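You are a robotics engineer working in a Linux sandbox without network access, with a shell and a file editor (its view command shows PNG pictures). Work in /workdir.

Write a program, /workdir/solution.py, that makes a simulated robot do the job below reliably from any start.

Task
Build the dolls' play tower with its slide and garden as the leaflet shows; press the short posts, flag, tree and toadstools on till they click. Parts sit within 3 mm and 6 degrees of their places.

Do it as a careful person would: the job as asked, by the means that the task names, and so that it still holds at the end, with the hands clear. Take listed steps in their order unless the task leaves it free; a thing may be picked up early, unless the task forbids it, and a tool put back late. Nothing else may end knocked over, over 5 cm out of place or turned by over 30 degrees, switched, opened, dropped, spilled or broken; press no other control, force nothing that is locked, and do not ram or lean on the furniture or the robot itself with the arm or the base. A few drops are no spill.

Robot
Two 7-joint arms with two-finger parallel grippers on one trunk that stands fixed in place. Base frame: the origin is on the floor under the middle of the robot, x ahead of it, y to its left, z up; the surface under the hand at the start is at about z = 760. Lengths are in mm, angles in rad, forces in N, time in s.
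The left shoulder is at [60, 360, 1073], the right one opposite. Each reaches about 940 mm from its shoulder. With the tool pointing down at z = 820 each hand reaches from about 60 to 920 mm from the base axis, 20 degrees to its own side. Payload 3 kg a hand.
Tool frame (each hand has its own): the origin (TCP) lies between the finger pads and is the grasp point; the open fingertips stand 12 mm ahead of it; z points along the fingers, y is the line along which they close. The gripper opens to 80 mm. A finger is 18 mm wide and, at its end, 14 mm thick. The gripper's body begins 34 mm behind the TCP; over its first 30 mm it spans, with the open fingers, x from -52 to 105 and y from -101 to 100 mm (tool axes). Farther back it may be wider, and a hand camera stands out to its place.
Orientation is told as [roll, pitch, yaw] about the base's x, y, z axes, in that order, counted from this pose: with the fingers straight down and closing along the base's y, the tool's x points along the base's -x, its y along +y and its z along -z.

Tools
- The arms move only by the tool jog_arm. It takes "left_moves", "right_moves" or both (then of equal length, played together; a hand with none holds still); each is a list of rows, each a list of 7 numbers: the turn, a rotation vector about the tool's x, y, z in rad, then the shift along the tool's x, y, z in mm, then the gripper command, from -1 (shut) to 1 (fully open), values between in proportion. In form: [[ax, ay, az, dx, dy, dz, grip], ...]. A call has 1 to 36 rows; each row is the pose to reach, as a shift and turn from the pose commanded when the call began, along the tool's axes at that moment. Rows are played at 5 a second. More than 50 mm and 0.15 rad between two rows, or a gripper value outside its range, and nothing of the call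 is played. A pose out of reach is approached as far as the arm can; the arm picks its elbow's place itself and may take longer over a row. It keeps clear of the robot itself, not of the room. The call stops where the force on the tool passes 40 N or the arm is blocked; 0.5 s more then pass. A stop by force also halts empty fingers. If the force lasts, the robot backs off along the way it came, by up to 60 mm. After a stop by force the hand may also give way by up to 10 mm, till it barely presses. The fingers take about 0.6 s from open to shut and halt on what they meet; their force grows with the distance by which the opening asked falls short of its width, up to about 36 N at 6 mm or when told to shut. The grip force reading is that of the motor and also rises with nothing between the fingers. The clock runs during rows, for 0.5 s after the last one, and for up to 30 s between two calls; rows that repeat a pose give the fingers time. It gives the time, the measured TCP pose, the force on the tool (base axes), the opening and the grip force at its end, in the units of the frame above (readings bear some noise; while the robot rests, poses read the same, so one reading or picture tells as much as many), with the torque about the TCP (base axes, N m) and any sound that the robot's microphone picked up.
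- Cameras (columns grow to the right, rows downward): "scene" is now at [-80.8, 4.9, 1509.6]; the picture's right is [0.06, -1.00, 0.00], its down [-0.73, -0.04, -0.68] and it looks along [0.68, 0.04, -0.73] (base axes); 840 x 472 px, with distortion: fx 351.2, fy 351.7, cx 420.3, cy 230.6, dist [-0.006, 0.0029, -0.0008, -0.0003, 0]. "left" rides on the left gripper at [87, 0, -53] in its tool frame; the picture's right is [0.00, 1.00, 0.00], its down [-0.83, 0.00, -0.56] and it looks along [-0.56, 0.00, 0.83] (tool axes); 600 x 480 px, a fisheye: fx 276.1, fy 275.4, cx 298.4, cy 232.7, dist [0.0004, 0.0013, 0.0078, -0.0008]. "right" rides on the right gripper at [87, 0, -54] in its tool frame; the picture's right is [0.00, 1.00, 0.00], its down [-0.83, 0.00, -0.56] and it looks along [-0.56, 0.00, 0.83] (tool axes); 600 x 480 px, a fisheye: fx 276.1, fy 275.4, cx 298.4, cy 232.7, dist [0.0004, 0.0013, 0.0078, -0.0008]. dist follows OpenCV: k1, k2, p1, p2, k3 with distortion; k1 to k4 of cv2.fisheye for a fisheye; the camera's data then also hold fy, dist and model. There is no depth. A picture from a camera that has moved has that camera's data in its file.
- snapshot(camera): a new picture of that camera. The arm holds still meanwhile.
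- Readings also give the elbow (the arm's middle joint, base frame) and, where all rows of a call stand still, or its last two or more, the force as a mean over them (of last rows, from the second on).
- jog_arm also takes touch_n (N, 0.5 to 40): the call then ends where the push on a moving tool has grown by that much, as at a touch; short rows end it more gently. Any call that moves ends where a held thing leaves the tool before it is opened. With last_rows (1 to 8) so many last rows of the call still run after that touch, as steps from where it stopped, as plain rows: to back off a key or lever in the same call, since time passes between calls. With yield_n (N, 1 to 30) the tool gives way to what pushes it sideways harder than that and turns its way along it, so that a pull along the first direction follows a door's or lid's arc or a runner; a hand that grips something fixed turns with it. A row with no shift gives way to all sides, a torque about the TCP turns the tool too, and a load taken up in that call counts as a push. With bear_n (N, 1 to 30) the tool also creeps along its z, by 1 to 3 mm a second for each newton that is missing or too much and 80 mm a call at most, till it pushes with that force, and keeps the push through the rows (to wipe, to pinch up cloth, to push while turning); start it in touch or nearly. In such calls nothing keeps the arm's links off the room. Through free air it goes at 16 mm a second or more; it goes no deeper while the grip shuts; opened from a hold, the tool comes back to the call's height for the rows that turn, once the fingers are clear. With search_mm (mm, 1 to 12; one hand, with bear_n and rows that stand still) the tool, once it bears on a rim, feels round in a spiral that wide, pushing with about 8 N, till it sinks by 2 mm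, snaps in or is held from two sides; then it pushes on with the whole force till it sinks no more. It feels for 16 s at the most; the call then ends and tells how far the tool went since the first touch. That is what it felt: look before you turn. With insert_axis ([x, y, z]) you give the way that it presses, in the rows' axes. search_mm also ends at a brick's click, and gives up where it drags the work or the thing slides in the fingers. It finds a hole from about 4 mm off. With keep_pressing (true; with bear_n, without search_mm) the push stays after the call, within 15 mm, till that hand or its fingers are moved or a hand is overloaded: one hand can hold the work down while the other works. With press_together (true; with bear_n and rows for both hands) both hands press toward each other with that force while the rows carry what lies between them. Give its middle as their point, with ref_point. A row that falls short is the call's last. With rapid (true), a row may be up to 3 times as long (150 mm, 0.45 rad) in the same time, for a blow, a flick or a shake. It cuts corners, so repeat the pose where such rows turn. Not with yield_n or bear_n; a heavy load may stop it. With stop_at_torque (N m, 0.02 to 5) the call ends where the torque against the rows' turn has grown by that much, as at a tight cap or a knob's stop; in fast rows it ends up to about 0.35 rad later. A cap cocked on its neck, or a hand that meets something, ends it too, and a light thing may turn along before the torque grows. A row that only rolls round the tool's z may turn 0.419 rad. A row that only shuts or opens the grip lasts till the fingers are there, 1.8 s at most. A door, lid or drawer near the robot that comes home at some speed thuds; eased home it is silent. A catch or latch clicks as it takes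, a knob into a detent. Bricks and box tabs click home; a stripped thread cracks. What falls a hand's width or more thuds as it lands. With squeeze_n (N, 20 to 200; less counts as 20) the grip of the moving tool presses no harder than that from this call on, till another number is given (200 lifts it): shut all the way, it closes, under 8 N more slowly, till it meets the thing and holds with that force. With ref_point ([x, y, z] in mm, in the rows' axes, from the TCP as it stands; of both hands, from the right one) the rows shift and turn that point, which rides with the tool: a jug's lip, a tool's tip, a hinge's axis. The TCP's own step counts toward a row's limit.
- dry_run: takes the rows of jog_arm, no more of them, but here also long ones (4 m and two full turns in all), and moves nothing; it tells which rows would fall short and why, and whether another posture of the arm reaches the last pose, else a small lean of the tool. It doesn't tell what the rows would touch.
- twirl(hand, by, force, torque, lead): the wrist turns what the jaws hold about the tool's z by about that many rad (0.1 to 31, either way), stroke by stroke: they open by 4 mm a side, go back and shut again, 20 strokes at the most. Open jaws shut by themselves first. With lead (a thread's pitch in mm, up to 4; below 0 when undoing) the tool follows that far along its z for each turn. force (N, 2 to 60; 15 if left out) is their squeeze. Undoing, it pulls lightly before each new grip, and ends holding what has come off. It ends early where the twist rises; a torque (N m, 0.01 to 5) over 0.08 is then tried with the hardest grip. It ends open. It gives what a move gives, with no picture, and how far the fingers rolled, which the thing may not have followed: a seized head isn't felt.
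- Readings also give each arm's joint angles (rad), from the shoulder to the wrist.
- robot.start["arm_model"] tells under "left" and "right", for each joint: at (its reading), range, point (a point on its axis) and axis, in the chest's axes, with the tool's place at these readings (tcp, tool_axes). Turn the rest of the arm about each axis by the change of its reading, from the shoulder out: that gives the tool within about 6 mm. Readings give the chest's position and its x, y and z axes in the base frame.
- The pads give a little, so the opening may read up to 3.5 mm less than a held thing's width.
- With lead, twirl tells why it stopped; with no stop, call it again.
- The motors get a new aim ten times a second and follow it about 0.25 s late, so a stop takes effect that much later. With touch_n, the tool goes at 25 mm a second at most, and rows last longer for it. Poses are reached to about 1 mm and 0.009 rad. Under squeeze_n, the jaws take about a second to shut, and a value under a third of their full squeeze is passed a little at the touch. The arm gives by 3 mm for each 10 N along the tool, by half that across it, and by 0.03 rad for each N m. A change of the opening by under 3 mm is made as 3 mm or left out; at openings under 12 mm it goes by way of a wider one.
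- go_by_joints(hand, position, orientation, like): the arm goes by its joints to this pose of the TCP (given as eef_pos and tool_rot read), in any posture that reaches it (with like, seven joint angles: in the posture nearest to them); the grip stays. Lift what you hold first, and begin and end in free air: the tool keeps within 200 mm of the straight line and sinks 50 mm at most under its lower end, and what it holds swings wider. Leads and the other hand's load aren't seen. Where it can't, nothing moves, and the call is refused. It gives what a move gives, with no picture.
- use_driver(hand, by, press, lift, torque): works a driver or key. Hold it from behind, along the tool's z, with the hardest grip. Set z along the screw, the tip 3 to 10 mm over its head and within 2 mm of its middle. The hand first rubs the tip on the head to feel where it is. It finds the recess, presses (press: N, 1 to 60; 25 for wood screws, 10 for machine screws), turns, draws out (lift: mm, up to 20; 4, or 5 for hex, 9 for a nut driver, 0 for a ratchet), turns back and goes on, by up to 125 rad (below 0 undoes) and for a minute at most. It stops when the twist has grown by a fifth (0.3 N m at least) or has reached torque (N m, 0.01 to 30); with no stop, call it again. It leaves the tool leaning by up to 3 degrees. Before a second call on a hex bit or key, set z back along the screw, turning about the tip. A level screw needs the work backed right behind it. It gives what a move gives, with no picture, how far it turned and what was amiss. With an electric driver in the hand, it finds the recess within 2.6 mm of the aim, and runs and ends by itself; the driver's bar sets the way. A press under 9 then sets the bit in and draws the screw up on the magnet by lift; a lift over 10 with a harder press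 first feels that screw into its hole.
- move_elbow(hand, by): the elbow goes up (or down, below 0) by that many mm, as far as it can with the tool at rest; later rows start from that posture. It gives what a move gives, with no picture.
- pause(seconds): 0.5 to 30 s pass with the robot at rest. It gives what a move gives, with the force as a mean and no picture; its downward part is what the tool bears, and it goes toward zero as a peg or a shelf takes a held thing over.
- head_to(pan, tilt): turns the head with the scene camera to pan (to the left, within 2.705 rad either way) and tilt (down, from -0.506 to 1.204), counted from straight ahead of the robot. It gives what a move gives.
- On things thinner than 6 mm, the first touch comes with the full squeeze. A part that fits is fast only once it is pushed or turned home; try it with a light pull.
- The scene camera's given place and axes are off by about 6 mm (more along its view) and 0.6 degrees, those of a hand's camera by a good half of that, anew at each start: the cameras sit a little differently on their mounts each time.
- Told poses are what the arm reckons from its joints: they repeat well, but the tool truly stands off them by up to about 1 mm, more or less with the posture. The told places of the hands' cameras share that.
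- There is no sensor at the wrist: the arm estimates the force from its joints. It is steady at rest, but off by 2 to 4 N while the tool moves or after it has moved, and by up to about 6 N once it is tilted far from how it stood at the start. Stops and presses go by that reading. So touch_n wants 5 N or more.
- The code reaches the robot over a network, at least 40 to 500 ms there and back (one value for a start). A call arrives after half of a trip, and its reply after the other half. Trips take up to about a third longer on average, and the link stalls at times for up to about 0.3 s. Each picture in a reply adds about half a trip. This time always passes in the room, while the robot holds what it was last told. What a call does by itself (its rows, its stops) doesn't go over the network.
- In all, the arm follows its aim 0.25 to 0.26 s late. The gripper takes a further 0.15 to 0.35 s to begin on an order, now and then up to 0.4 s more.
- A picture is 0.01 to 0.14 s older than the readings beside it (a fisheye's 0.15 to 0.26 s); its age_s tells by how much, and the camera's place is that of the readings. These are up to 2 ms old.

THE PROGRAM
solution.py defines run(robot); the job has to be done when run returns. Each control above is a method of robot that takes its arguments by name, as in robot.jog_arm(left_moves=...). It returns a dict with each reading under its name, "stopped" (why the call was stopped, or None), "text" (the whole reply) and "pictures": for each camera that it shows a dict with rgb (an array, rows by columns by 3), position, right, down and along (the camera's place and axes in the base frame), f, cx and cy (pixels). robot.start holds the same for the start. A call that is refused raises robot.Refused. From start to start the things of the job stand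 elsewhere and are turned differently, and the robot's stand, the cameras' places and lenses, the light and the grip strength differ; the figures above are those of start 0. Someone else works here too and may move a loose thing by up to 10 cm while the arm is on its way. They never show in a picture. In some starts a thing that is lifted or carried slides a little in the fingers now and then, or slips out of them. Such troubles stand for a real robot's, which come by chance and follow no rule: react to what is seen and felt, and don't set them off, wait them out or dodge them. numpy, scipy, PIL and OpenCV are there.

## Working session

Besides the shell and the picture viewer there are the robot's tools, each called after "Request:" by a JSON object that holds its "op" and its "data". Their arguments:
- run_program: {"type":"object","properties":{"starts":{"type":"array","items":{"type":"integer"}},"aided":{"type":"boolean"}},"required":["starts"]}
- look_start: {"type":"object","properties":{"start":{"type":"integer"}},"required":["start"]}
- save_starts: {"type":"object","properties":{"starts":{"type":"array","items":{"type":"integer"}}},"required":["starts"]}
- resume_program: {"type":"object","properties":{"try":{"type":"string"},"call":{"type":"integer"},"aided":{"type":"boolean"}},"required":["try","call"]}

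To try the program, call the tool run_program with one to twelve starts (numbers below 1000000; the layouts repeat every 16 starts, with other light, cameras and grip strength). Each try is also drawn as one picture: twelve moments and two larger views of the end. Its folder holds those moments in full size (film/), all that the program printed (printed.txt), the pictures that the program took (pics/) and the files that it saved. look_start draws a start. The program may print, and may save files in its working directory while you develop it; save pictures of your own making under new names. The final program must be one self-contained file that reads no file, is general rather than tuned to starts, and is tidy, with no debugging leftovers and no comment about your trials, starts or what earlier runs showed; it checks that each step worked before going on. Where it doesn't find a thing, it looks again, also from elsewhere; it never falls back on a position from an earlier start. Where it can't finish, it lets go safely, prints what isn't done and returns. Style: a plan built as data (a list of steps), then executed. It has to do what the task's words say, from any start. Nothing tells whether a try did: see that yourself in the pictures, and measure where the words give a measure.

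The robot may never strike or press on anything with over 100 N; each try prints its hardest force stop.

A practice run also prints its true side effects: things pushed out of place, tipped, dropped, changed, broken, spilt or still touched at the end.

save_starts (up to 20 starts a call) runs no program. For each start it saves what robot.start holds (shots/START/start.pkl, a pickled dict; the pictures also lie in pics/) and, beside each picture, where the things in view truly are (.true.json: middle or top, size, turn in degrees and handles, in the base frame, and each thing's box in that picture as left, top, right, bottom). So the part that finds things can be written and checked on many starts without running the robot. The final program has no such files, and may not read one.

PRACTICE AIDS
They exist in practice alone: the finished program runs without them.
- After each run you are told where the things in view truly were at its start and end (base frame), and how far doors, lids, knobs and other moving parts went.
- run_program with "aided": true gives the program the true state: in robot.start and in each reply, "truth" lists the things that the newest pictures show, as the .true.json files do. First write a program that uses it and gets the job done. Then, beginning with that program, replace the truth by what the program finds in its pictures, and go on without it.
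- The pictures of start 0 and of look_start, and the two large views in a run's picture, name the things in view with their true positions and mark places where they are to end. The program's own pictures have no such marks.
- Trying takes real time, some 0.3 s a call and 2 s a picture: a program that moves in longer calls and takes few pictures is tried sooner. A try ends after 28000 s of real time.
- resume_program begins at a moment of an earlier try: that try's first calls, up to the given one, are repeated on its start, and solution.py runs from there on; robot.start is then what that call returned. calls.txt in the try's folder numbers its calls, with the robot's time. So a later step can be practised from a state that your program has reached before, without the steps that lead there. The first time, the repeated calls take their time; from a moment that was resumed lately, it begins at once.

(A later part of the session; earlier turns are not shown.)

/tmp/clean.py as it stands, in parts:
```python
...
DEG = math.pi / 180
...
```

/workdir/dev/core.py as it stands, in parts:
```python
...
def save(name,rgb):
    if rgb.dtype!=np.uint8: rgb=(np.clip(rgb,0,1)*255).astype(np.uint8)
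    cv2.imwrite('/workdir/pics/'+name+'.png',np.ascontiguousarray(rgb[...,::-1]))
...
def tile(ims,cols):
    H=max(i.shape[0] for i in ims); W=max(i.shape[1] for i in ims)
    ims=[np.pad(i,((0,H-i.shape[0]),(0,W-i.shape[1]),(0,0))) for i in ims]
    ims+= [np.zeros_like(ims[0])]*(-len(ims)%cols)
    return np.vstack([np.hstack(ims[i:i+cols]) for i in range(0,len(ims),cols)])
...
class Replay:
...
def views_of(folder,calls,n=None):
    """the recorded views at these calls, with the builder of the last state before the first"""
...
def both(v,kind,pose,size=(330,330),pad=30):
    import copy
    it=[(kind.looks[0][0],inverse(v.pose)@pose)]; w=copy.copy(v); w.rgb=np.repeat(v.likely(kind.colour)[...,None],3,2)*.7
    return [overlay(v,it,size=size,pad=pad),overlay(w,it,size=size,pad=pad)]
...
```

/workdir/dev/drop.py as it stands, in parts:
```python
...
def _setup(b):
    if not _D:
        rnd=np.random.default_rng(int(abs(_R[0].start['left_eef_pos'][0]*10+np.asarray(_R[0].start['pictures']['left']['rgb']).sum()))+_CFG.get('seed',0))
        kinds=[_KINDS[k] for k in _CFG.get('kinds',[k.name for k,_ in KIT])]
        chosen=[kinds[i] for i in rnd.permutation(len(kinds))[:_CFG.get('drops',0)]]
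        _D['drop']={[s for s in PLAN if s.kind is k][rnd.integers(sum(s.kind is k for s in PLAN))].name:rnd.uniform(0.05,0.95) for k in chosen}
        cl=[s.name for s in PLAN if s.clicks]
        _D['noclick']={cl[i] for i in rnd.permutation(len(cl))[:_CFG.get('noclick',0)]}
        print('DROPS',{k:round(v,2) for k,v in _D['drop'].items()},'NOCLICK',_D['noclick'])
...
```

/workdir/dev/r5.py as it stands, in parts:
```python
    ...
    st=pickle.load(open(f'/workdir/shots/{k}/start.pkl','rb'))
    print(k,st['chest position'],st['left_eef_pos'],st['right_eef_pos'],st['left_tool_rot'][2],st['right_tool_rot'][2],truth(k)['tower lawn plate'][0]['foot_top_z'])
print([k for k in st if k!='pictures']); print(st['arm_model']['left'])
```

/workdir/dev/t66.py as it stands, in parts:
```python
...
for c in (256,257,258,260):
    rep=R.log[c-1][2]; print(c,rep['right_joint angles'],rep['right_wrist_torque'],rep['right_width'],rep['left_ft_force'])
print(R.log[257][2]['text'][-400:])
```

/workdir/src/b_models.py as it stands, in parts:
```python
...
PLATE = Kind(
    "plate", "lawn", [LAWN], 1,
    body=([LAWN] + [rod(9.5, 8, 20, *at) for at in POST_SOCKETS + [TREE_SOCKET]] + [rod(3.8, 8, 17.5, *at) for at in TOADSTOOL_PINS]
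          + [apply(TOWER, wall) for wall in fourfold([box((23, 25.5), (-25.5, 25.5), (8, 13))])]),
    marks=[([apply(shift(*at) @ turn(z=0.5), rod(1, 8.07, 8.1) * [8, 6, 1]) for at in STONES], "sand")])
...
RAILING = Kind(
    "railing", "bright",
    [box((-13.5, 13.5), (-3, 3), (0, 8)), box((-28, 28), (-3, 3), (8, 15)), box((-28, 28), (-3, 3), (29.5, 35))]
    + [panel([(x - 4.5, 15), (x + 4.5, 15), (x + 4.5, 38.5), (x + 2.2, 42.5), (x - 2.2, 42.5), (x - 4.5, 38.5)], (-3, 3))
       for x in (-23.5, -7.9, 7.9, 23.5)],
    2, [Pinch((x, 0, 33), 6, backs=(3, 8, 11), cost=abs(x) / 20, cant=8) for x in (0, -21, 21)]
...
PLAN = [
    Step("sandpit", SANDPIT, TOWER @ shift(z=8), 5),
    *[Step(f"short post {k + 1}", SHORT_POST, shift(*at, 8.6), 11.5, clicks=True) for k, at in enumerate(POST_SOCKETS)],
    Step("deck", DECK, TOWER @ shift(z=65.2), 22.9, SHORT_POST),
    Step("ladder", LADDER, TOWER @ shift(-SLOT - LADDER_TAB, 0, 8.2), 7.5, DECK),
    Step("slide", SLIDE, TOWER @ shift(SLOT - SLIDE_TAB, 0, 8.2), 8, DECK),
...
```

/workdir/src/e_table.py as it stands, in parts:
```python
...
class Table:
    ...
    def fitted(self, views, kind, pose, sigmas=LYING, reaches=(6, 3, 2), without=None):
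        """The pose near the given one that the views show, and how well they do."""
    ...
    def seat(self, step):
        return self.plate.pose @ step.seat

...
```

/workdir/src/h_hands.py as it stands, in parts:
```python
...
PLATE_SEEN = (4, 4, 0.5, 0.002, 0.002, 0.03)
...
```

Request:
{"op": "run_program", "data": {"starts": [52,58,55,56,59,60,61,64,68,74,78,79]}}

```text
start 52: the program ran to its end; ended at 1639 s after 614 calls; force stops 0; side effects: none; picture: runs/027_start52/film.png
truly, at the start (base frame, mm): tower lawn plate middle [630.0, -60.0, 770.0], turned -90.0 degrees; toy sandpit middle [758.0, -362.0, 773.0], turned -91.0 degrees; tall post middle [600.0, 254.0, 808.0], turned -90.0 degrees; tall post middle [600.0, 210.0, 808.0], turned -90.0 degrees; tall post middle [600.0, 166.0, 808.0], turned -90.0 degrees; tall post middle [600.0, 122.0, 808.0], turned -90.0 degrees; tower deck middle [688.0, 218.0, 776.0], turned -90.0 degrees; slide chute middle [849.0, -319.0, 804.0], turned -91.0 degrees; toy ladder middle [760.0, -271.0, 804.0], turned 89.0 degrees; toy railing middle [688.0, 124.0, 787.0], turned 0.0 degrees; toy railing middle [826.0, 124.0, 787.0], turned 0.0 degrees; tower roof middle [826.0, 216.0, 794.0], turned -90.0 degrees; short post middle [555.0, 254.0, 804.0], turned -90.0 degrees; short post middle [555.0, 210.0, 804.0], turned -90.0 degrees; short post middle [555.0, 166.0, 804.0], turned -90.0 degrees; short post middle [555.0, 122.0, 804.0], turned -90.0 degrees
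truly, at the end (base frame, mm): tower lawn plate middle [627.0, -64.0, 770.0], turned -89.0 degrees; toy sandpit middle [648.0, -25.0, 777.0], turned 91.0 degrees; tall post middle [689.0, -64.0, 878.0], turned -119.0 degrees; tall post middle [609.0, -66.0, 878.0], turned -179.0 degrees; tall post middle [687.0, 16.0, 878.0], turned -74.0 degrees; tall post middle [607.0, 14.0, 878.0], turned -103.0 degrees; tower deck middle [648.0, -26.0, 829.0], turned 91.0 degrees; slide chute middle [651.0, -127.0, 808.0], turned -89.0 degrees; toy ladder middle [647.0, 37.0, 808.0], turned 91.0 degrees; toy railing middle [690.0, -25.0, 847.0], turned 91.0 degrees; toy railing middle [605.0, -27.0, 847.0], turned 91.0 degrees; tower roof middle [648.0, -25.0, 944.0], turned -89.0 degrees; short post middle [609.0, -66.0, 809.0], turned -73.0 degrees; short post middle [687.0, 16.0, 809.0], turned -149.0 degrees; short post middle [607.0, 14.0, 809.0], turned -103.0 degrees; toy flag middle [648.0, -32.0, 985.0], turned -86.0 degrees
short post 2: not where it was: railing
railing 1: not where it was: tall post
The play tower is built.
calls 614 real s 3234 cpu s 193

start 58: the program ran to its end; ended at 1620 s after 662 calls; force stops 0; side effects: none; picture: runs/027_start58/film.png
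truly, at the start (base frame, mm): tower lawn plate middle [599.0, 48.0, 770.0], turned -91.0 degrees; toy sandpit middle [713.0, -256.0, 773.0], turned -93.0 degrees; tall post middle [550.0, 354.0, 808.0], turned -90.0 degrees; tall post middle [550.0, 310.0, 808.0], turned -90.0 degrees; tall post middle [550.0, 266.0, 808.0], turned -90.0 degrees; tall post middle [550.0, 222.0, 808.0], turned -90.0 degrees; tower deck middle [638.0, 318.0, 776.0], turned -90.0 degrees; slide chute middle [805.0, -216.0, 804.0], turned -93.0 degrees; toy ladder middle [717.0, -166.0, 804.0], turned 87.0 degrees; toy railing middle [638.0, 224.0, 787.0], turned 0.0 degrees; toy railing middle [776.0, 224.0, 787.0], turned 0.0 degrees; tower roof middle [776.0, 316.0, 794.0], turned -90.0 degrees; short post middle [505.0, 354.0, 804.0], turned -90.0 degrees; short post middle [505.0, 310.0, 804.0], turned -90.0 degrees; short post middle [505.0, 266.0, 804.0], turned -90.0 degrees; short post middle [505.0, 222.0, 804.0], turned -90.0 degrees
truly, at the end (base frame, mm): tower lawn plate middle [592.0, 50.0, 770.0], turned -90.0 degrees; toy sandpit middle [614.0, 87.0, 777.0], turned 90.0 degrees; tall post middle [654.0, 48.0, 878.0], turned -160.0 degrees; tall post middle [574.0, 47.0, 878.0], turned -75.0 degrees; tall post middle [654.0, 128.0, 878.0], turned -59.0 degrees; tall post middle [574.0, 127.0, 878.0], turned -75.0 degrees; tower deck middle [615.0, 88.0, 829.0], turned 90.0 degrees; slide chute middle [614.0, -14.0, 808.0], turned -90.0 degrees; toy ladder middle [614.0, 151.0, 808.0], turned 90.0 degrees; toy railing middle [658.0, 87.0, 847.0], turned 90.0 degrees; toy railing middle [572.0, 88.0, 847.0], turned -90.0 degrees; tower roof middle [615.0, 88.0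, 944.0], turned -90.0 degrees; short post middle [654.0, 48.0, 809.0], turned -119.0 degrees; short post middle [574.0, 48.0, 809.0], turned -150.0 degrees; short post middle [574.0, 128.0, 809.0], turned -90.0 degrees; toy flag middle [615.0, 81.0, 985.0], turned -88.0 degrees
sandpit: not where it was: ladder
The play tower is built.
calls 662 real s 3298 cpu s 191

start 55: the program ran to its end; ended at 1869 s after 630 calls; force stops 0; side effects: none; picture: runs/027_start55/film.png
truly, at the start (base frame, mm): tower lawn plate middle [614.0, -60.0, 770.0], turned -175.0 degrees; toy sandpit middle [765.0, -348.0, 773.0], turned -87.0 degrees; tall post middle [600.0, 254.0, 808.0], turned -90.0 degrees; tall post middle [600.0, 210.0, 808.0], turned -90.0 degrees; tall post middle [600.0, 166.0, 808.0], turned -90.0 degrees; tall post middle [600.0, 122.0, 808.0], turned -90.0 degrees; tower deck middle [688.0, 218.0, 776.0], turned -90.0 degrees; slide chute middle [852.0, -298.0, 804.0], turned -87.0 degrees; toy ladder middle [760.0, -257.0, 804.0], turned 93.0 degrees; toy railing middle [688.0, 124.0, 787.0], turned 0.0 degrees; toy railing middle [826.0, 124.0, 787.0], turned 0.0 degrees; tower roof middle [826.0, 216.0, 794.0], turned -90.0 degrees; short post middle [555.0, 254.0, 804.0], turned -90.0 degrees; short post middle [555.0, 210.0, 804.0], turned -90.0 degrees; short post middle [555.0, 166.0, 804.0], turned -90.0 degrees; short post middle [555.0, 122.0, 804.0], turned -90.0 degrees
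truly, at the end (base frame, mm): tower lawn plate middle [611.0, -59.0, 770.0], turned -174.0 degrees; toy sandpit middle [651.0, -77.0, 777.0], turned -173.0 degrees; tall post middle [615.0, -120.0, 878.0], turned 171.0 degrees; tall post middle [607.0, -41.0, 878.0], turned -83.0 degrees; tall post middle [695.0, -111.0, 878.0], turned -113.0 degrees; tall post middle [686.0, -32.0, 878.0], turned -157.0 degrees; tower deck middle [651.0, -76.0, 829.0], turned 96.0 degrees; slide chute middle [551.0, -87.0, 808.0], turned -174.0 degrees; toy ladder middle [714.0, -69.0, 808.0], turned 6.0 degrees; toy railing middle [647.0, -33.0, 847.0], turned -174.0 degrees; toy railing middle [656.0, -118.0, 847.0], turned 6.0 degrees; tower roof middle [651.0, -77.0, 944.0], turned -84.0 degrees; short post middle [616.0, -120.0, 809.0], turned -143.0 degrees; short post middle [607.0, -41.0, 809.0], turned -68.0 degrees; short post middle [695.0, -112.0, 809.0], turned -114.0 degrees; short post middle [686.0, -32.0, 809.0], turned -143.0 degrees
toadstool 1: not where it was: toadstool
The play tower is built.
calls 630 real s 3527 cpu s 197

start 56: the program did not end by itself; ended at 117 s after 55 calls; force stops 0; side effects: none; picture: runs/027_start56/film.png
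truly, at the start (base frame, mm): tower lawn plate middle [697.0, 87.0, 770.0], turned 177.0 degrees; toy sandpit middle [767.0, -191.0, 773.0], turned -94.0 degrees; tall post middle [598.0, 397.0, 808.0], turned -90.0 degrees; tall post middle [598.0, 353.0, 808.0], turned -90.0 degrees; tall post middle [598.0, 309.0, 808.0], turned -90.0 degrees; tall post middle [598.0, 265.0, 808.0], turned -90.0 degrees; tower deck middle [686.0, 361.0, 776.0], turned -90.0 degrees; slide chute middle [859.0, -153.0, 804.0], turned -94.0 degrees; toy ladder middle [773.0, -101.0, 804.0], turned 86.0 degrees; toy railing middle [686.0, 267.0, 787.0], turned 0.0 degrees; toy railing middle [824.0, 268.0, 787.0], turned 0.0 degrees; tower roof middle [824.0, 360.0, 794.0], turned -90.0 degrees; short post middle [553.0, 397.0, 804.0], turned -90.0 degrees; short post middle [553.0, 353.0, 804.0], turned -90.0 degrees; short post middle [553.0, 309.0, 804.0], turned -90.0 degrees; short post middle [553.0, 265.0, 804.0], turned -90.0 degrees
truly, at the end (base frame, mm): tower lawn plate middle [697.0, 87.0, 770.0], turned 177.0 degrees; toy sandpit middle [767.0, -191.0, 773.0], turned -94.0 degrees; tall post middle [598.0, 397.0, 808.0], turned -90.0 degrees; tall post middle [598.0, 353.0, 808.0], turned -90.0 degrees; tall post middle [598.0, 309.0, 808.0], turned -90.0 degrees; tall post middle [598.0, 265.0, 808.0], turned -90.0 degrees; tower deck middle [686.0, 361.0, 776.0], turned -90.0 degrees; slide chute middle [859.0, -153.0, 804.0], turned -94.0 degrees; toy ladder middle [773.0, -101.0, 804.0], turned 86.0 degrees; toy railing middle [686.0, 267.0, 787.0], turned 0.0 degrees; toy railing middle [824.0, 268.0, 787.0], turned 0.0 degrees; tower roof middle [824.0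, 360.0, 794.0], turned -90.0 degrees; short post middle [553.0, 397.0, 804.0], turned -90.0 degrees; short post middle [553.0, 353.0, 804.0], turned -90.0 degrees; short post middle [553.0, 309.0, 804.0], turned -90.0 degrees; short post middle [553.0, 265.0, 804.0], turned -90.0 degrees

start 59: the simulator could not run this start; take another

start 60: the program ran to its end; ended at 1564 s after 579 calls; force stops 0; side effects: none; picture: runs/027_start60/film.png
truly, at the start (base frame, mm): tower lawn plate middle [658.0, -42.0, 770.0], turned -9.0 degrees; toy sandpit middle [803.0, -325.0, 773.0], turned -91.0 degrees; tall post middle [646.0, 246.0, 808.0], turned -91.0 degrees; tall post middle [646.0, 202.0, 808.0], turned -91.0 degrees; tall post middle [645.0, 158.0, 808.0], turned -91.0 degrees; tall post middle [645.0, 114.0, 808.0], turned -91.0 degrees; tower deck middle [734.0, 209.0, 776.0], turned -91.0 degrees; slide chute middle [893.0, -282.0, 804.0], turned -91.0 degrees; toy ladder middle [804.0, -234.0, 804.0], turned 89.0 degrees; toy railing middle [733.0, 115.0, 787.0], turned -1.0 degrees; toy railing middle [871.0, 113.0, 787.0], turned -1.0 degrees; tower roof middle [872.0, 205.0, 794.0], turned -91.0 degrees; short post middle [601.0, 247.0, 804.0], turned -91.0 degrees; short post middle [601.0, 203.0, 804.0], turned -91.0 degrees; short post middle [600.0, 159.0, 804.0], turned -91.0 degrees; short post middle [600.0, 115.0, 804.0], turned -91.0 degrees
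truly, at the end (base frame, mm): tower lawn plate middle [655.0, -43.0, 770.0], turned -8.0 degrees; toy sandpit middle [621.0, -17.0, 777.0], turned 82.0 degrees; tall post middle [666.0, 18.0, 878.0], turned 171.0 degrees; tall post middle [654.0, -61.0, 878.0], turned -68.0 degrees; tall post middle [575.0, -50.0, 878.0], turned -83.0 degrees; tall post middle [587.0, 30.0, 878.0], turned -65.0 degrees; tower deck middle [621.0, -16.0, 829.0], turned 81.0 degrees; slide chute middle [721.0, -31.0, 808.0], turned -9.0 degrees; toy ladder middle [559.0, -6.0, 808.0], turned 171.0 degrees; toy railing middle [615.0, -59.0, 847.0], turned 171.0 degrees; toy railing middle [627.0, 26.0, 847.0], turned -9.0 degrees; tower roof middle [620.0, -16.0, 944.0], turned -99.0 degrees; short post middle [654.0, -61.0, 809.0], turned -24.0 degrees; short post middle [587.0, 29.0, 809.0], turned -84.0 degrees; short post middle [575.0, -50.0, 809.0], turned -69.0 degrees; toy flag middle [627.0, -17.0, 985.0], turned -8.0 degrees
ladder: not where it was: ladder
The play tower is built.
calls 579 real s 3006 cpu s 169

start 61: the simulator could not run this start; take another

start 64: the program ran to its end; ended at 1532 s after 637 calls; force stops 0; side effects: none; picture: runs/027_start64/film.png
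truly, at the start (base frame, mm): tower lawn plate middle [542.0, 108.0, 770.0], turned -3.0 degrees; toy sandpit middle [704.0, -189.0, 773.0], turned -91.0 degrees; tall post middle [550.0, 404.0, 808.0], turned -90.0 degrees; tall post middle [550.0, 360.0, 808.0], turned -90.0 degrees; tall post middle [550.0, 316.0, 808.0], turned -90.0 degrees; tall post middle [550.0, 272.0, 808.0], turned -90.0 degrees; tower deck middle [638.0, 368.0, 776.0], turned -90.0 degrees; slide chute middle [796.0, -147.0, 804.0], turned -91.0 degrees; toy ladder middle [707.0, -99.0, 804.0], turned 89.0 degrees; toy railing middle [638.0, 274.0, 787.0], turned 0.0 degrees; toy railing middle [776.0, 274.0, 787.0], turned 0.0 degrees; tower roof middle [776.0, 366.0, 794.0], turned -90.0 degrees; short post middle [505.0, 404.0, 804.0], turned -90.0 degrees; short post middle [505.0, 360.0, 804.0], turned -90.0 degrees; short post middle [505.0, 316.0, 804.0], turned -90.0 degrees; short post middle [505.0, 272.0, 804.0], turned -90.0 degrees
truly, at the end (base frame, mm): tower lawn plate middle [541.0, 104.0, 770.0], turned -3.0 degrees; toy sandpit middle [505.0, 128.0, 777.0], turned -2.0 degrees; tall post middle [546.0, 166.0, 878.0], turned 163.0 degrees; tall post middle [542.0, 86.0, 878.0], turned -93.0 degrees; tall post middle [463.0, 89.0, 878.0], turned -78.0 degrees; tall post middle [466.0, 169.0, 878.0], turned -63.0 degrees; tower deck middle [504.0, 128.0, 829.0], turned 87.0 degrees; slide chute middle [605.0, 123.0, 808.0], turned -3.0 degrees; toy ladder middle [441.0, 131.0, 808.0], turned 177.0 degrees; toy railing middle [502.0, 85.0, 847.0], turned 177.0 degrees; toy railing middle [506.0, 171.0, 847.0], turned -3.0 degrees; tower roof middle [504.0, 127.0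, 944.0], turned 177.0 degrees; short post middle [542.0, 86.0, 809.0], turned 162.0 degrees; short post middle [466.0, 169.0, 809.0], turned -77.0 degrees; short post middle [462.0, 89.0, 809.0], turned -168.0 degrees; toy flag middle [511.0, 127.0, 985.0], turned -1.0 degrees
The play tower is built.
calls 637 real s 3164 cpu s 186

start 68: the program ran to its end; ended at 1666 s after 581 calls; force stops 0; side effects: none; picture: runs/027_start68/film.png
truly, at the start (base frame, mm): tower lawn plate middle [630.0, -60.0, 770.0], turned -90.0 degrees; toy sandpit middle [758.0, -362.0, 773.0], turned -91.0 degrees; tall post middle [600.0, 254.0, 808.0], turned -90.0 degrees; tall post middle [600.0, 210.0, 808.0], turned -90.0 degrees; tall post middle [600.0, 166.0, 808.0], turned -90.0 degrees; tall post middle [600.0, 122.0, 808.0], turned -90.0 degrees; tower deck middle [688.0, 218.0, 776.0], turned -90.0 degrees; slide chute middle [849.0, -319.0, 804.0], turned -91.0 degrees; toy ladder middle [760.0, -271.0, 804.0], turned 89.0 degrees; toy railing middle [688.0, 124.0, 787.0], turned 0.0 degrees; toy railing middle [826.0, 124.0, 787.0], turned 0.0 degrees; tower roof middle [826.0, 216.0, 794.0], turned -90.0 degrees; short post middle [555.0, 254.0, 804.0], turned -90.0 degrees; short post middle [555.0, 210.0, 804.0], turned -90.0 degrees; short post middle [555.0, 166.0, 804.0], turned -90.0 degrees; short post middle [555.0, 122.0, 804.0], turned -90.0 degrees
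truly, at the end (base frame, mm): tower lawn plate middle [623.0, -62.0, 770.0], turned -89.0 degrees; toy sandpit middle [644.0, -24.0, 777.0], turned -90.0 degrees; tall post middle [685.0, -63.0, 878.0], turned -119.0 degrees; tall post middle [605.0, -64.0, 878.0], turned -179.0 degrees; tall post middle [684.0, 17.0, 878.0], turned -75.0 degrees; tall post middle [603.0, 16.0, 878.0], turned -105.0 degrees; tower deck middle [644.0, -23.0, 829.0], turned 91.0 degrees; slide chute middle [645.0, -125.0, 808.0], turned -89.0 degrees; toy ladder middle [643.0, 40.0, 808.0], turned 91.0 degrees; toy railing middle [686.0, -23.0, 847.0], turned 91.0 degrees; toy railing middle [601.0, -24.0, 847.0], turned 91.0 degrees; tower roof middle [644.0, -23.0, 944.0], turned -89.0 degrees; short post middle [605.0, -64.0, 809.0], turned -89.0 degrees; short post middle [683.0, 17.0, 809.0], turned -149.0 degrees; short post middle [604.0, 16.0, 809.0], turned -104.0 degrees; toy flag middle [644.0, -30.0, 985.0], turned -88.0 degrees
short post 1: not where it was: short post
The play tower is built.
calls 581 real s 3197 cpu s 169

start 74: the simulator could not run this start; take another

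start 78: the program ran to its end; ended at 1881 s after 636 calls; force stops 0; side effects: none; picture: runs/027_start78/film.png
truly, at the start (base frame, mm): tower lawn plate middle [672.0, 34.0, 770.0], turned -88.0 degrees; toy sandpit middle [805.0, -252.0, 773.0], turned -90.0 degrees; tall post middle [650.0, 354.0, 808.0], turned -90.0 degrees; tall post middle [650.0, 310.0, 808.0], turned -90.0 degrees; tall post middle [650.0, 266.0, 808.0], turned -90.0 degrees; tall post middle [650.0, 222.0, 808.0], turned -90.0 degrees; tower deck middle [738.0, 318.0, 776.0], turned -90.0 degrees; slide chute middle [895.0, -208.0, 804.0], turned -90.0 degrees; toy ladder middle [805.0, -162.0, 804.0], turned 90.0 degrees; toy railing middle [738.0, 224.0, 787.0], turned 0.0 degrees; toy railing middle [876.0, 224.0, 787.0], turned 0.0 degrees; tower roof middle [876.0, 316.0, 794.0], turned -90.0 degrees; short post middle [605.0, 354.0, 804.0], turned -90.0 degrees; short post middle [605.0, 310.0, 804.0], turned -90.0 degrees; short post middle [605.0, 266.0, 804.0], turned -90.0 degrees; short post middle [605.0, 222.0, 804.0], turned -90.0 degrees
truly, at the end (base frame, mm): tower lawn plate middle [666.0, 31.0, 770.0], turned -87.0 degrees; toy sandpit middle [687.0, 70.0, 777.0], turned 3.0 degrees; tall post middle [728.0, 32.0, 878.0], turned -161.0 degrees; tall post middle [648.0, 27.0, 878.0], turned -162.0 degrees; tall post middle [724.0, 112.0, 878.0], turned -72.0 degrees; tall post middle [644.0, 107.0, 878.0], turned -72.0 degrees; tower deck middle [686.0, 69.0, 829.0], turned 93.0 degrees; slide chute middle [691.0, -32.0, 808.0], turned -87.0 degrees; toy ladder middle [682.0, 132.0, 808.0], turned 93.0 degrees; toy railing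 middle [728.0, 72.0, 852.0], turned 92.0 degrees; toy railing middle [643.0, 66.0, 847.0], turned 93.0 degrees; tower roof middle [686.0, 69.0, 944.0], turned -87.0 degrees; short post middle [724.0, 112.0, 809.0], turned -89.0 degrees; short post middle [728.0, 32.0, 809.0], turned -62.0 degrees; short post middle [648.0, 28.0, 809.0], turned -162.0 degrees; short post middle [644.0, 107.0, 809.0], turned -162.0 degrees
railing 1: stopped in row 4 (left hand): the held thing left the tool; the commanded pose is now the measured one
The play tower is built.
calls 636 real s 3554 cpu s 202

start 79: the simulator could not run this start; take another
```

```bash
cd /workdir; ls -la runs/027_start56 runs/027_start59 | head -30; cat runs/027_start56/printed.txt; cat runs/027_start56/trace.txt | cut -c1-160; tail -3 runs/027_start56/calls.txt; free -m; cat /sys/fs/cgroup/memory.max /sys/fs/cgroup/memory.peak /sys/fs/cgroup/memory.events 2>/dev/null; dmesg 2>/dev/null | tail -5
```

```text
runs/027_start56:
total 1572
drwxr-xr-x  4 agent agent    4096 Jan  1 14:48 .
drwxr-xr-x 78 agent agent    4096 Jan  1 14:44 ..
-rw-r--r--  1 agent agent    1014 Jan  1  1970 calls.txt
drwxr-xr-x  2 agent agent    4096 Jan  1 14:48 film
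-rw-r--r--  1 agent agent 1447008 Jan  1  1970 film.png
drwxr-xr-x  2 agent agent    4096 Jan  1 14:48 pics
-rw-r--r--  1 agent agent       0 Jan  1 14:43 printed.txt
-rw-r--r--  1 agent agent  131795 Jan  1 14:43 solution.py
-rw-r--r--  1 agent agent     422 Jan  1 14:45 trace.txt

runs/027_start59:
total 152
drwxr-xr-x  4 agent agent   4096 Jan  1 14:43 .
drwxr-xr-x 78 agent agent   4096 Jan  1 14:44 ..
drwxr-xr-x  2 agent agent   4096 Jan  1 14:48 .link
drwxr-xr-x  2 agent agent   4096 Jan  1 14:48 pics
-rw-r--r--  1 agent agent      0 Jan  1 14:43 printed.txt
-rw-r--r--  1 agent agent 131795 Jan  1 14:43 solution.py
-rw-r--r--  1 agent agent    424 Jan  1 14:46 trace.txt
[23] left [-1.07  1.1   1.61] [0.18 0.26 0.02] 0.85 [697.35  86.99 760.  ]
[37] elbow right 37 [ 343. -220. 1156.] [ 336. -211. 1164.] 0.3 [ 0.3   1.1   0.64  0.85 -0.58  1.32 -2.79] [ 0.38  1.06  0.46  0.87 -0.41  1.28 -2.84]
[38] right [-1.33  1.08  6.03] [-0.23 -0.11  0.24] 0.85 [698.64  86.96 760.  ]
[46] tray [-1.56 -1.89  0.05 -0.   -0.   -0.01] 0.68 1753
[55] tray [-0.11  1.15  0.69  0.    0.   -0.  ] 0.55 1377
53 114.4 s snapshot
54 116.8 s jog_arm
55 116.9 s snapshot
               total        used        free      shared  buff/cache   available
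Mem:            3984         306        3754          13          97        3678
Swap:              0           0           0
```

```bash
cd /workdir; awk '/state railing 1/{p=1} /state tall post 1/{p=0} p' runs/027_start78/trace.txt | grep -v elbow | cut -c1-190; grep "placed railing" runs/027_start78/trace.txt | tail -3 | cut -c1-190
```

```text
[282] state railing 1
[282] == railing railing 1 left 8 8 (21, 0, 33) 2.4
[287] part [ 0.05 -0.06  0.05 -0.    0.   -0.  ] 0.92 0.97 602
[291] TROUBLE stopped in row 4 (left hand): the held thing left the tool; the commanded pose is now the measured one
[302] tray [ 3.24 -0.69 -0.89  0.   -0.    0.  ] 0.72 1505
[311] tray [-2.24 -0.28  0.06  0.   -0.   -0.  ] 0.69 1292
[311] locate railing [714. 182. 770.] | 39 [704. 181. 776.] 156 0.31 0.74 | 37 [719. 169. 734.] 18 0.31 0.74 | 34 [731. 182. 772.] 141 0.30 0.70
[320] tray [-4.43  0.49 -0.62  0.   -0.   -0.  ] 0.7 1480
[320] locate railing [939. 181. 785.] | 12 [968. 194. 769.] 66 0.18 0.48 | 9 [977. 174. 781.] 90 0.13 0.46 | 8 [940. 211. 789.] 103 0.17 0.39
[320] locate railing [748. 224. 793.] | 394 [770. 224. 781.] 51 0.70 0.87 | 241 [732. 225. 788.] 92 0.57 0.81 | 225 [748. 225. 773.] 7 0.52 0.73
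[320] == railing railing 1 left 24 24 (0, 0, 33) 3.0
[324] part [ 0.04  0.08 -0.02  0.    0.   -0.  ] 0.98 1.0 620
[329] hold [-0.2  0.1 -0.2] [-0.1  0.1 -0.1] 0.88 0.92 292 
[329] plate [ 0.78 -0.76  0.1 ] [-0.02  0.02 -0.16] 0.86 466
[329] host [-0.56 -0.23 -0.11] [-0.05 -0.01 -0.07] 0.83 279
[329] off [-0.06 -0.32 56.95] 0.5
[331] hold [-0.1  0.1  0. ] [-0.1  0.1 -0. ] 0.91 0.95 297 [-1.3  0.1  5.5] [-0.1  0.2 -0. ] 0.88 0.91 309 SLID
[331] plate [ 0.13 -0.27  0.06] [-0.06  0.04  0.03] 0.84 924
[331] host [-0.57 -0.27 -0.18] [-0.11 -0.02 -0.06] 0.84 556
[331] off [-0.2   0.99 27.55] 0.2
[333] hold [-0.3 -0.  -0.2] [-0.1  0.1 -0.1] 0.88 0.88 308 [ 0.5 -0.  -3.2] [-0.   0.2 -0.1] 0.95 0.96 318 SLID
[333] plate [ 0.1  -0.05  0.3 ] [-0.06  0.06  0.02] 0.81 922
[333] host [-0.03 -0.35 -0.26] [-0.14 -0.04  0.03] 0.77 508
[333] off [-0.45 -0.21  8.79] 0.2
[336] lined [ 0.21  0.39 11.89] 0.3
[337] sunk [0.51 0.49 8.89] [-2.2  0.7  0.7]
[340] sunk [-1.39  0.96  2.19] [-1.4  1.1  1. ]
[344] released 0.92 0.96 349 0.34 0.40 153
[346] plate [-0.8   0.39 -0.15] [-0.01 -0.02 -0.1 ] 0.9 1322
[346] placed railing 1 [-0.52 -0.66 -1.14] [0.13 0.93 0.17] 0.89 0.94 600 plate [668.17  31.21 760.  ]
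[346] state railing 2
[346] == railing railing 2 left 27 24 (-21, 0, 33) 5.3
[350] part [ 0.41 -0.13 -0.01  0.    0.    0.01] 0.97 1.0 569
[355] hold [0.4 0.  0.7] [-0.  -0.2 -0.3] 0.92 1.00 101 
[355] plate [0.66 0.04 0.09] [-0.04 -0.01 -0.  ] 0.93 696
[355] host [ 0.69 -0.37 -0.16] [ 0.07 -0.02 -0.29] 0.86 240
[355] off [ 1.04 -0.4  58.06] 0.2
[357] hold [0.5 0.  0.9] [ 0.  -0.2  0. ] 0.87 1.00 102 
[357] plate [ 0.06 -0.09  0.23] [-0.06 -0.01 -0.04] 0.87 1302
[357] host [ 1.05 -0.29 -0.01] [ 0.03  0.04 -0.18] 0.74 410
[357] off [ 0.73 -0.04 22.21] 0.7
[359] hold [ 0.   0.1 -0.1] [ 0.2  0.1 -0. ] 0.94 0.95 99 
[359] plate [-0.01 -0.09  0.32] [-0.06 -0.04  0.01] 0.84 1297
[359] host [ 0.99 -0.28 -0.16] [-0.02 -0.05 -0.02] 0.78 419
[359] off [-0.25  0.92 10.44] 0.6
[362] lined [ 0.43 -0.68 12.82] 0.4
[363] sunk [ 0.53 -0.58  5.62] [-2.1  0.5  2.1]
[365] sunk [ 0.51 -0.41  5.44] [-1.2  0.6  0.7]
[366] search 2 [-0.94  0.61  0.48] stopped in row 2 (left hand): it sank and bears again, or is held from two sides; the commanded pose is now the measured one
[367] sunk [-0.84  0.81  0.48] [-0.4 -0.5  2.7]
[371] released 1.00 1.00 185 0.50 0.86 96
[373] plate [-0.26 -0.18  0.06] [ 0.03 -0.02 -0.29] 0.8 1276
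[373] placed railing 2 [-0.45  0.19 -1.83] [ 0.01 -0.62 -1.12] 0.68 0.92 255 plate [668.65  30.86 760.  ]
[381] plate [-0.2   0.12 -0.19] [0.01 0.02 0.34] 0.9 2759
[381] placed slide [-0.45  0.03  0.06] [-0.52 -0.07  0.19] 0.75 0.91 456 plate [668.44  30.98 760.  ]
[381] placed ladder [-0.34 -1.22 -0.44] [ 0.06 -0.03 -0.27] 0.82 0.99 627 plate [668.44  30.98 760.  ]
[381] placed railing 2 [-0.38  0.57  1.32] [-0.15  0.09 -0.97] 0.6 0.83 456 plate [668.44  30.98 760.  ]
[381] placed railing 1 [-0.91 -0.66  0.28] [-0.    0.39  0.04] 0.75 0.87 510 plate [668.44  30.98 760.  ]
[381] placed railing 1 [-0.91 -0.66  0.28] [-0.    0.39  0.04] 0.75 0.87 510 plate [668.44  30.98 760.  ]
[634] placed railing 2 [-0.35  0.13  2.49] [-0.08  0.24 -0.73] 0.52 0.81 41 plate [666.2  30.2 760. ]
[634] placed railing 1 [-0.8  -0.47  0.43] [0.   0.35 0.1 ] 0.8 0.86 299 plate [666.2  30.2 760. ]
```

```bash
cd /workdir; awk '/state tall post 1/{p=1} /state trunk/{p=0} p' runs/027_start78/trace.txt | grep -vE "elbow|plate \[|host|hold|off" | cut -c1-150; cd dev; cat > t89.py <<'E'
from core import *
import core
core.trace=lambda *a:None
f='027_start78'
ns=sorted(int(x.split('state_')[1][:-4]) for x in glob.glob(f'/workdir/runs/{f}/state_*.pkl'))
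R=Replay(f); calls=[i+1 for i,l in enumerate(R.log) if l[0]=='snapshot' and i+1>=371]
st=[s for s in PLAN if s.name=='railing 2'][0]
for c in calls:
    n=min([k for k in ns if k>=c] or [ns[-1]])
    b,(v,)=views_of(f,[c],n); T=b.table
    part=[p for p in T.parts if p.step is st][0]
    pl,rp=T.fitted([v],PLATE,T.plate.pose,PLATE_SEEN,(10,5,3,2))
    if not rp.good: continue
    p,r=T.fitted([v],RAILING,pl@st.seat,(.3,.3,5,.02,.05,.02),(14,8,4,2),part)
    if r.matched>60: print(c,v.arm.name,r.values[:3],r.values[3:]/DEG,round(r.share,2),round(r.matched),round(r.sought),flush=True)
E
python t89.py
```

```text
[381] state tall post 1
[381] == tall post tall post 1 left 0 0 (0, 0, 62) 0.0
[385] part [-0.04  0.02 -0.01 -0.    0.   -0.  ] 0.9 1.0 412
[397] lined [-0.77 -0.24 18.63] 0.3
[398] sunk [-0.37  0.06 11.13] [-2.3 -0.6  1.5]
[401] sunk [-1.27  0.46 -0.57] [-1.5  0.   4.4]
[405] released 0.93 1.00 234 0.27 0.42 100
[407] state tall post 2
[407] == tall post tall post 2 left 0 0 (0, 0, 62) 0.0
[411] part [-0.12  0.13  0.08  0.    0.    0.01] 0.89 1.0 407
[420] lined [-0.19  0.12 18.43] 0.2
[421] sunk [-0.41  0.32 -0.4 ] [-1.3  0.9  2.1]
[425] released 0.87 1.00 217 0.33 0.47 117
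[427] state tall post 3
[427] == tall post tall post 3 left 0 0 (0, 0, 62) 0.1
[431] part [-0.01  0.05  0.04  0.    0.    0.  ] 0.86 0.96 391
[443] lined [ 0.47  0.36 18.26] 0.2
[444] sunk [-0.04  0.31 12.46] [-1.1  0.4  1.5]
[447] sunk [-0.73  0.16  0.16] [-0.9  0.1  1.2]
[451] released 0.78 1.00 154 0.22 0.47 76
[453] state tall post 4
[453] == tall post tall post 4 left 0 0 (0, 0, 62) 0.2
[457] part [-0.05  0.04 -0.02  0.    0.    0.  ] 0.81 0.99 366
[466] lined [ 0.24 -0.22 19.15] 0.4
[467] sunk [-0.04 -0.05  0.3 ] [-1.   1.6  2.4]
[471] released 0.75 0.98 200 0.25 0.40 90
[473] state roof
[473] == roof roof left 16 16 (0, 0, 45) 1.1
[477] part [-0.08 -0.17  0.01  0.    0.   -0.  ] 0.84 1.0 1028
[487] lined [ 0.09 -0.2  11.78] 0.3
[488] sunk [ 0.29 -0.5   0.28] [-2.2  1.4  3.2]
[490] centred [ 1.01 -0.38  0.  ] [-0.29 -0.08  0.09]
[493] released 0.92 1.00 631 0.20 0.21 153
371 left [-0.01  0.01  1.21] [-0.01 -0.76 -0.03] 0.98 194 229
379 left [-0.04 -0.03  6.3 ] [ 0.02 -0.69 -0.81] 0.94 307 328
381 left [-0.04  0.    4.81] [-0.04 -0.44 -0.18] 0.51 77 160
427 left [-0.14 -0.    7.45] [-0.16 -0.81 -1.07] 0.86 144 168
473 left [-0.26 -0.01  4.16] [-0.16 -0.66 -1.05] 0.9 174 194
```

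```bash
cd /workdir/dev; cat > t90.py <<'E'
from core import *
f='027_start78'
st=[s for s in PLAN if s.name=='railing 2'][0]
calls=[359,371,373,375,377,379,381,427]
b,vs=views_of(f,calls,381); T=b.table; ims=[]
for c,v in zip(calls,vs):
    im=both(v,RAILING,T.seat(st),size=(380,380),pad=25)[0]; cv2.putText(im,str(c),(4,16),0,.6,(255,0,0),2); ims.append(im)
save('v',tile(ims,4))
R=Replay(f)
for c in range(362,372):
    nm,k,rep=R.log[c-1]; print(c,nm,{a:b for a,b in k.items() if 'moves' not in a},rep.get('left_eef_pos'),rep.get('left_ft_force'),rep.get('left_width'),rep.get('left_tool_rot'))
E
python t90.py
```

```text
362 jog_arm {} [731.6, 92.4, 874.7] [-0.8, -1.4, 3.1] 5.9 [-0.002, -0.428, -1.532]
363 jog_arm {'touch_n': 6} [731.7, 92.5, 867.5] [-2.1, 0.5, 2.1] 5.9 [-0.002, -0.428, -1.532]
364 jog_arm {'touch_n': np.float64(9.9)} [731.4, 93.0, 867.4] [-1.8, -0.1, 1.0] 5.9 [0.002, -0.43, -1.534]
365 jog_arm {'touch_n': 6} [731.6, 92.7, 867.3] [-1.2, 0.6, 0.7] 5.9 [0.0, -0.429, -1.532]
366 jog_arm {'bear_n': 10, 'search_mm': 2, 'insert_axis': [0.41596162839564627, -2.7755575615628914e-17, 0.9093821659249989]} [730.2, 96.0, 860.8] [-0.3, -0.5, 3.2] 5.9 [0.005, -0.494, -1.546]
367 jog_arm {'touch_n': 6} [730.3, 96.2, 860.8] [-0.4, -0.5, 2.7] 5.9 [0.005, -0.494, -1.546]
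368 jog_arm {'touch_n': np.float64(6.3)} [730.3, 96.2, 860.7] [-2.0, 0.2, 2.6] 5.9 [0.005, -0.494, -1.546]
369 jog_arm {} [730.3, 96.0, 860.6] [-2.1, 0.0, 2.3] 17.0 [0.005, -0.494, -1.546]
370 jog_arm {'touch_n': 9.0} [729.2, 117.2, 900.5] [-1.9, 0.8, 1.4] 17.0 [0.005, -0.494, -1.546]
371 snapshot {'camera': 'left'} None None None None
```

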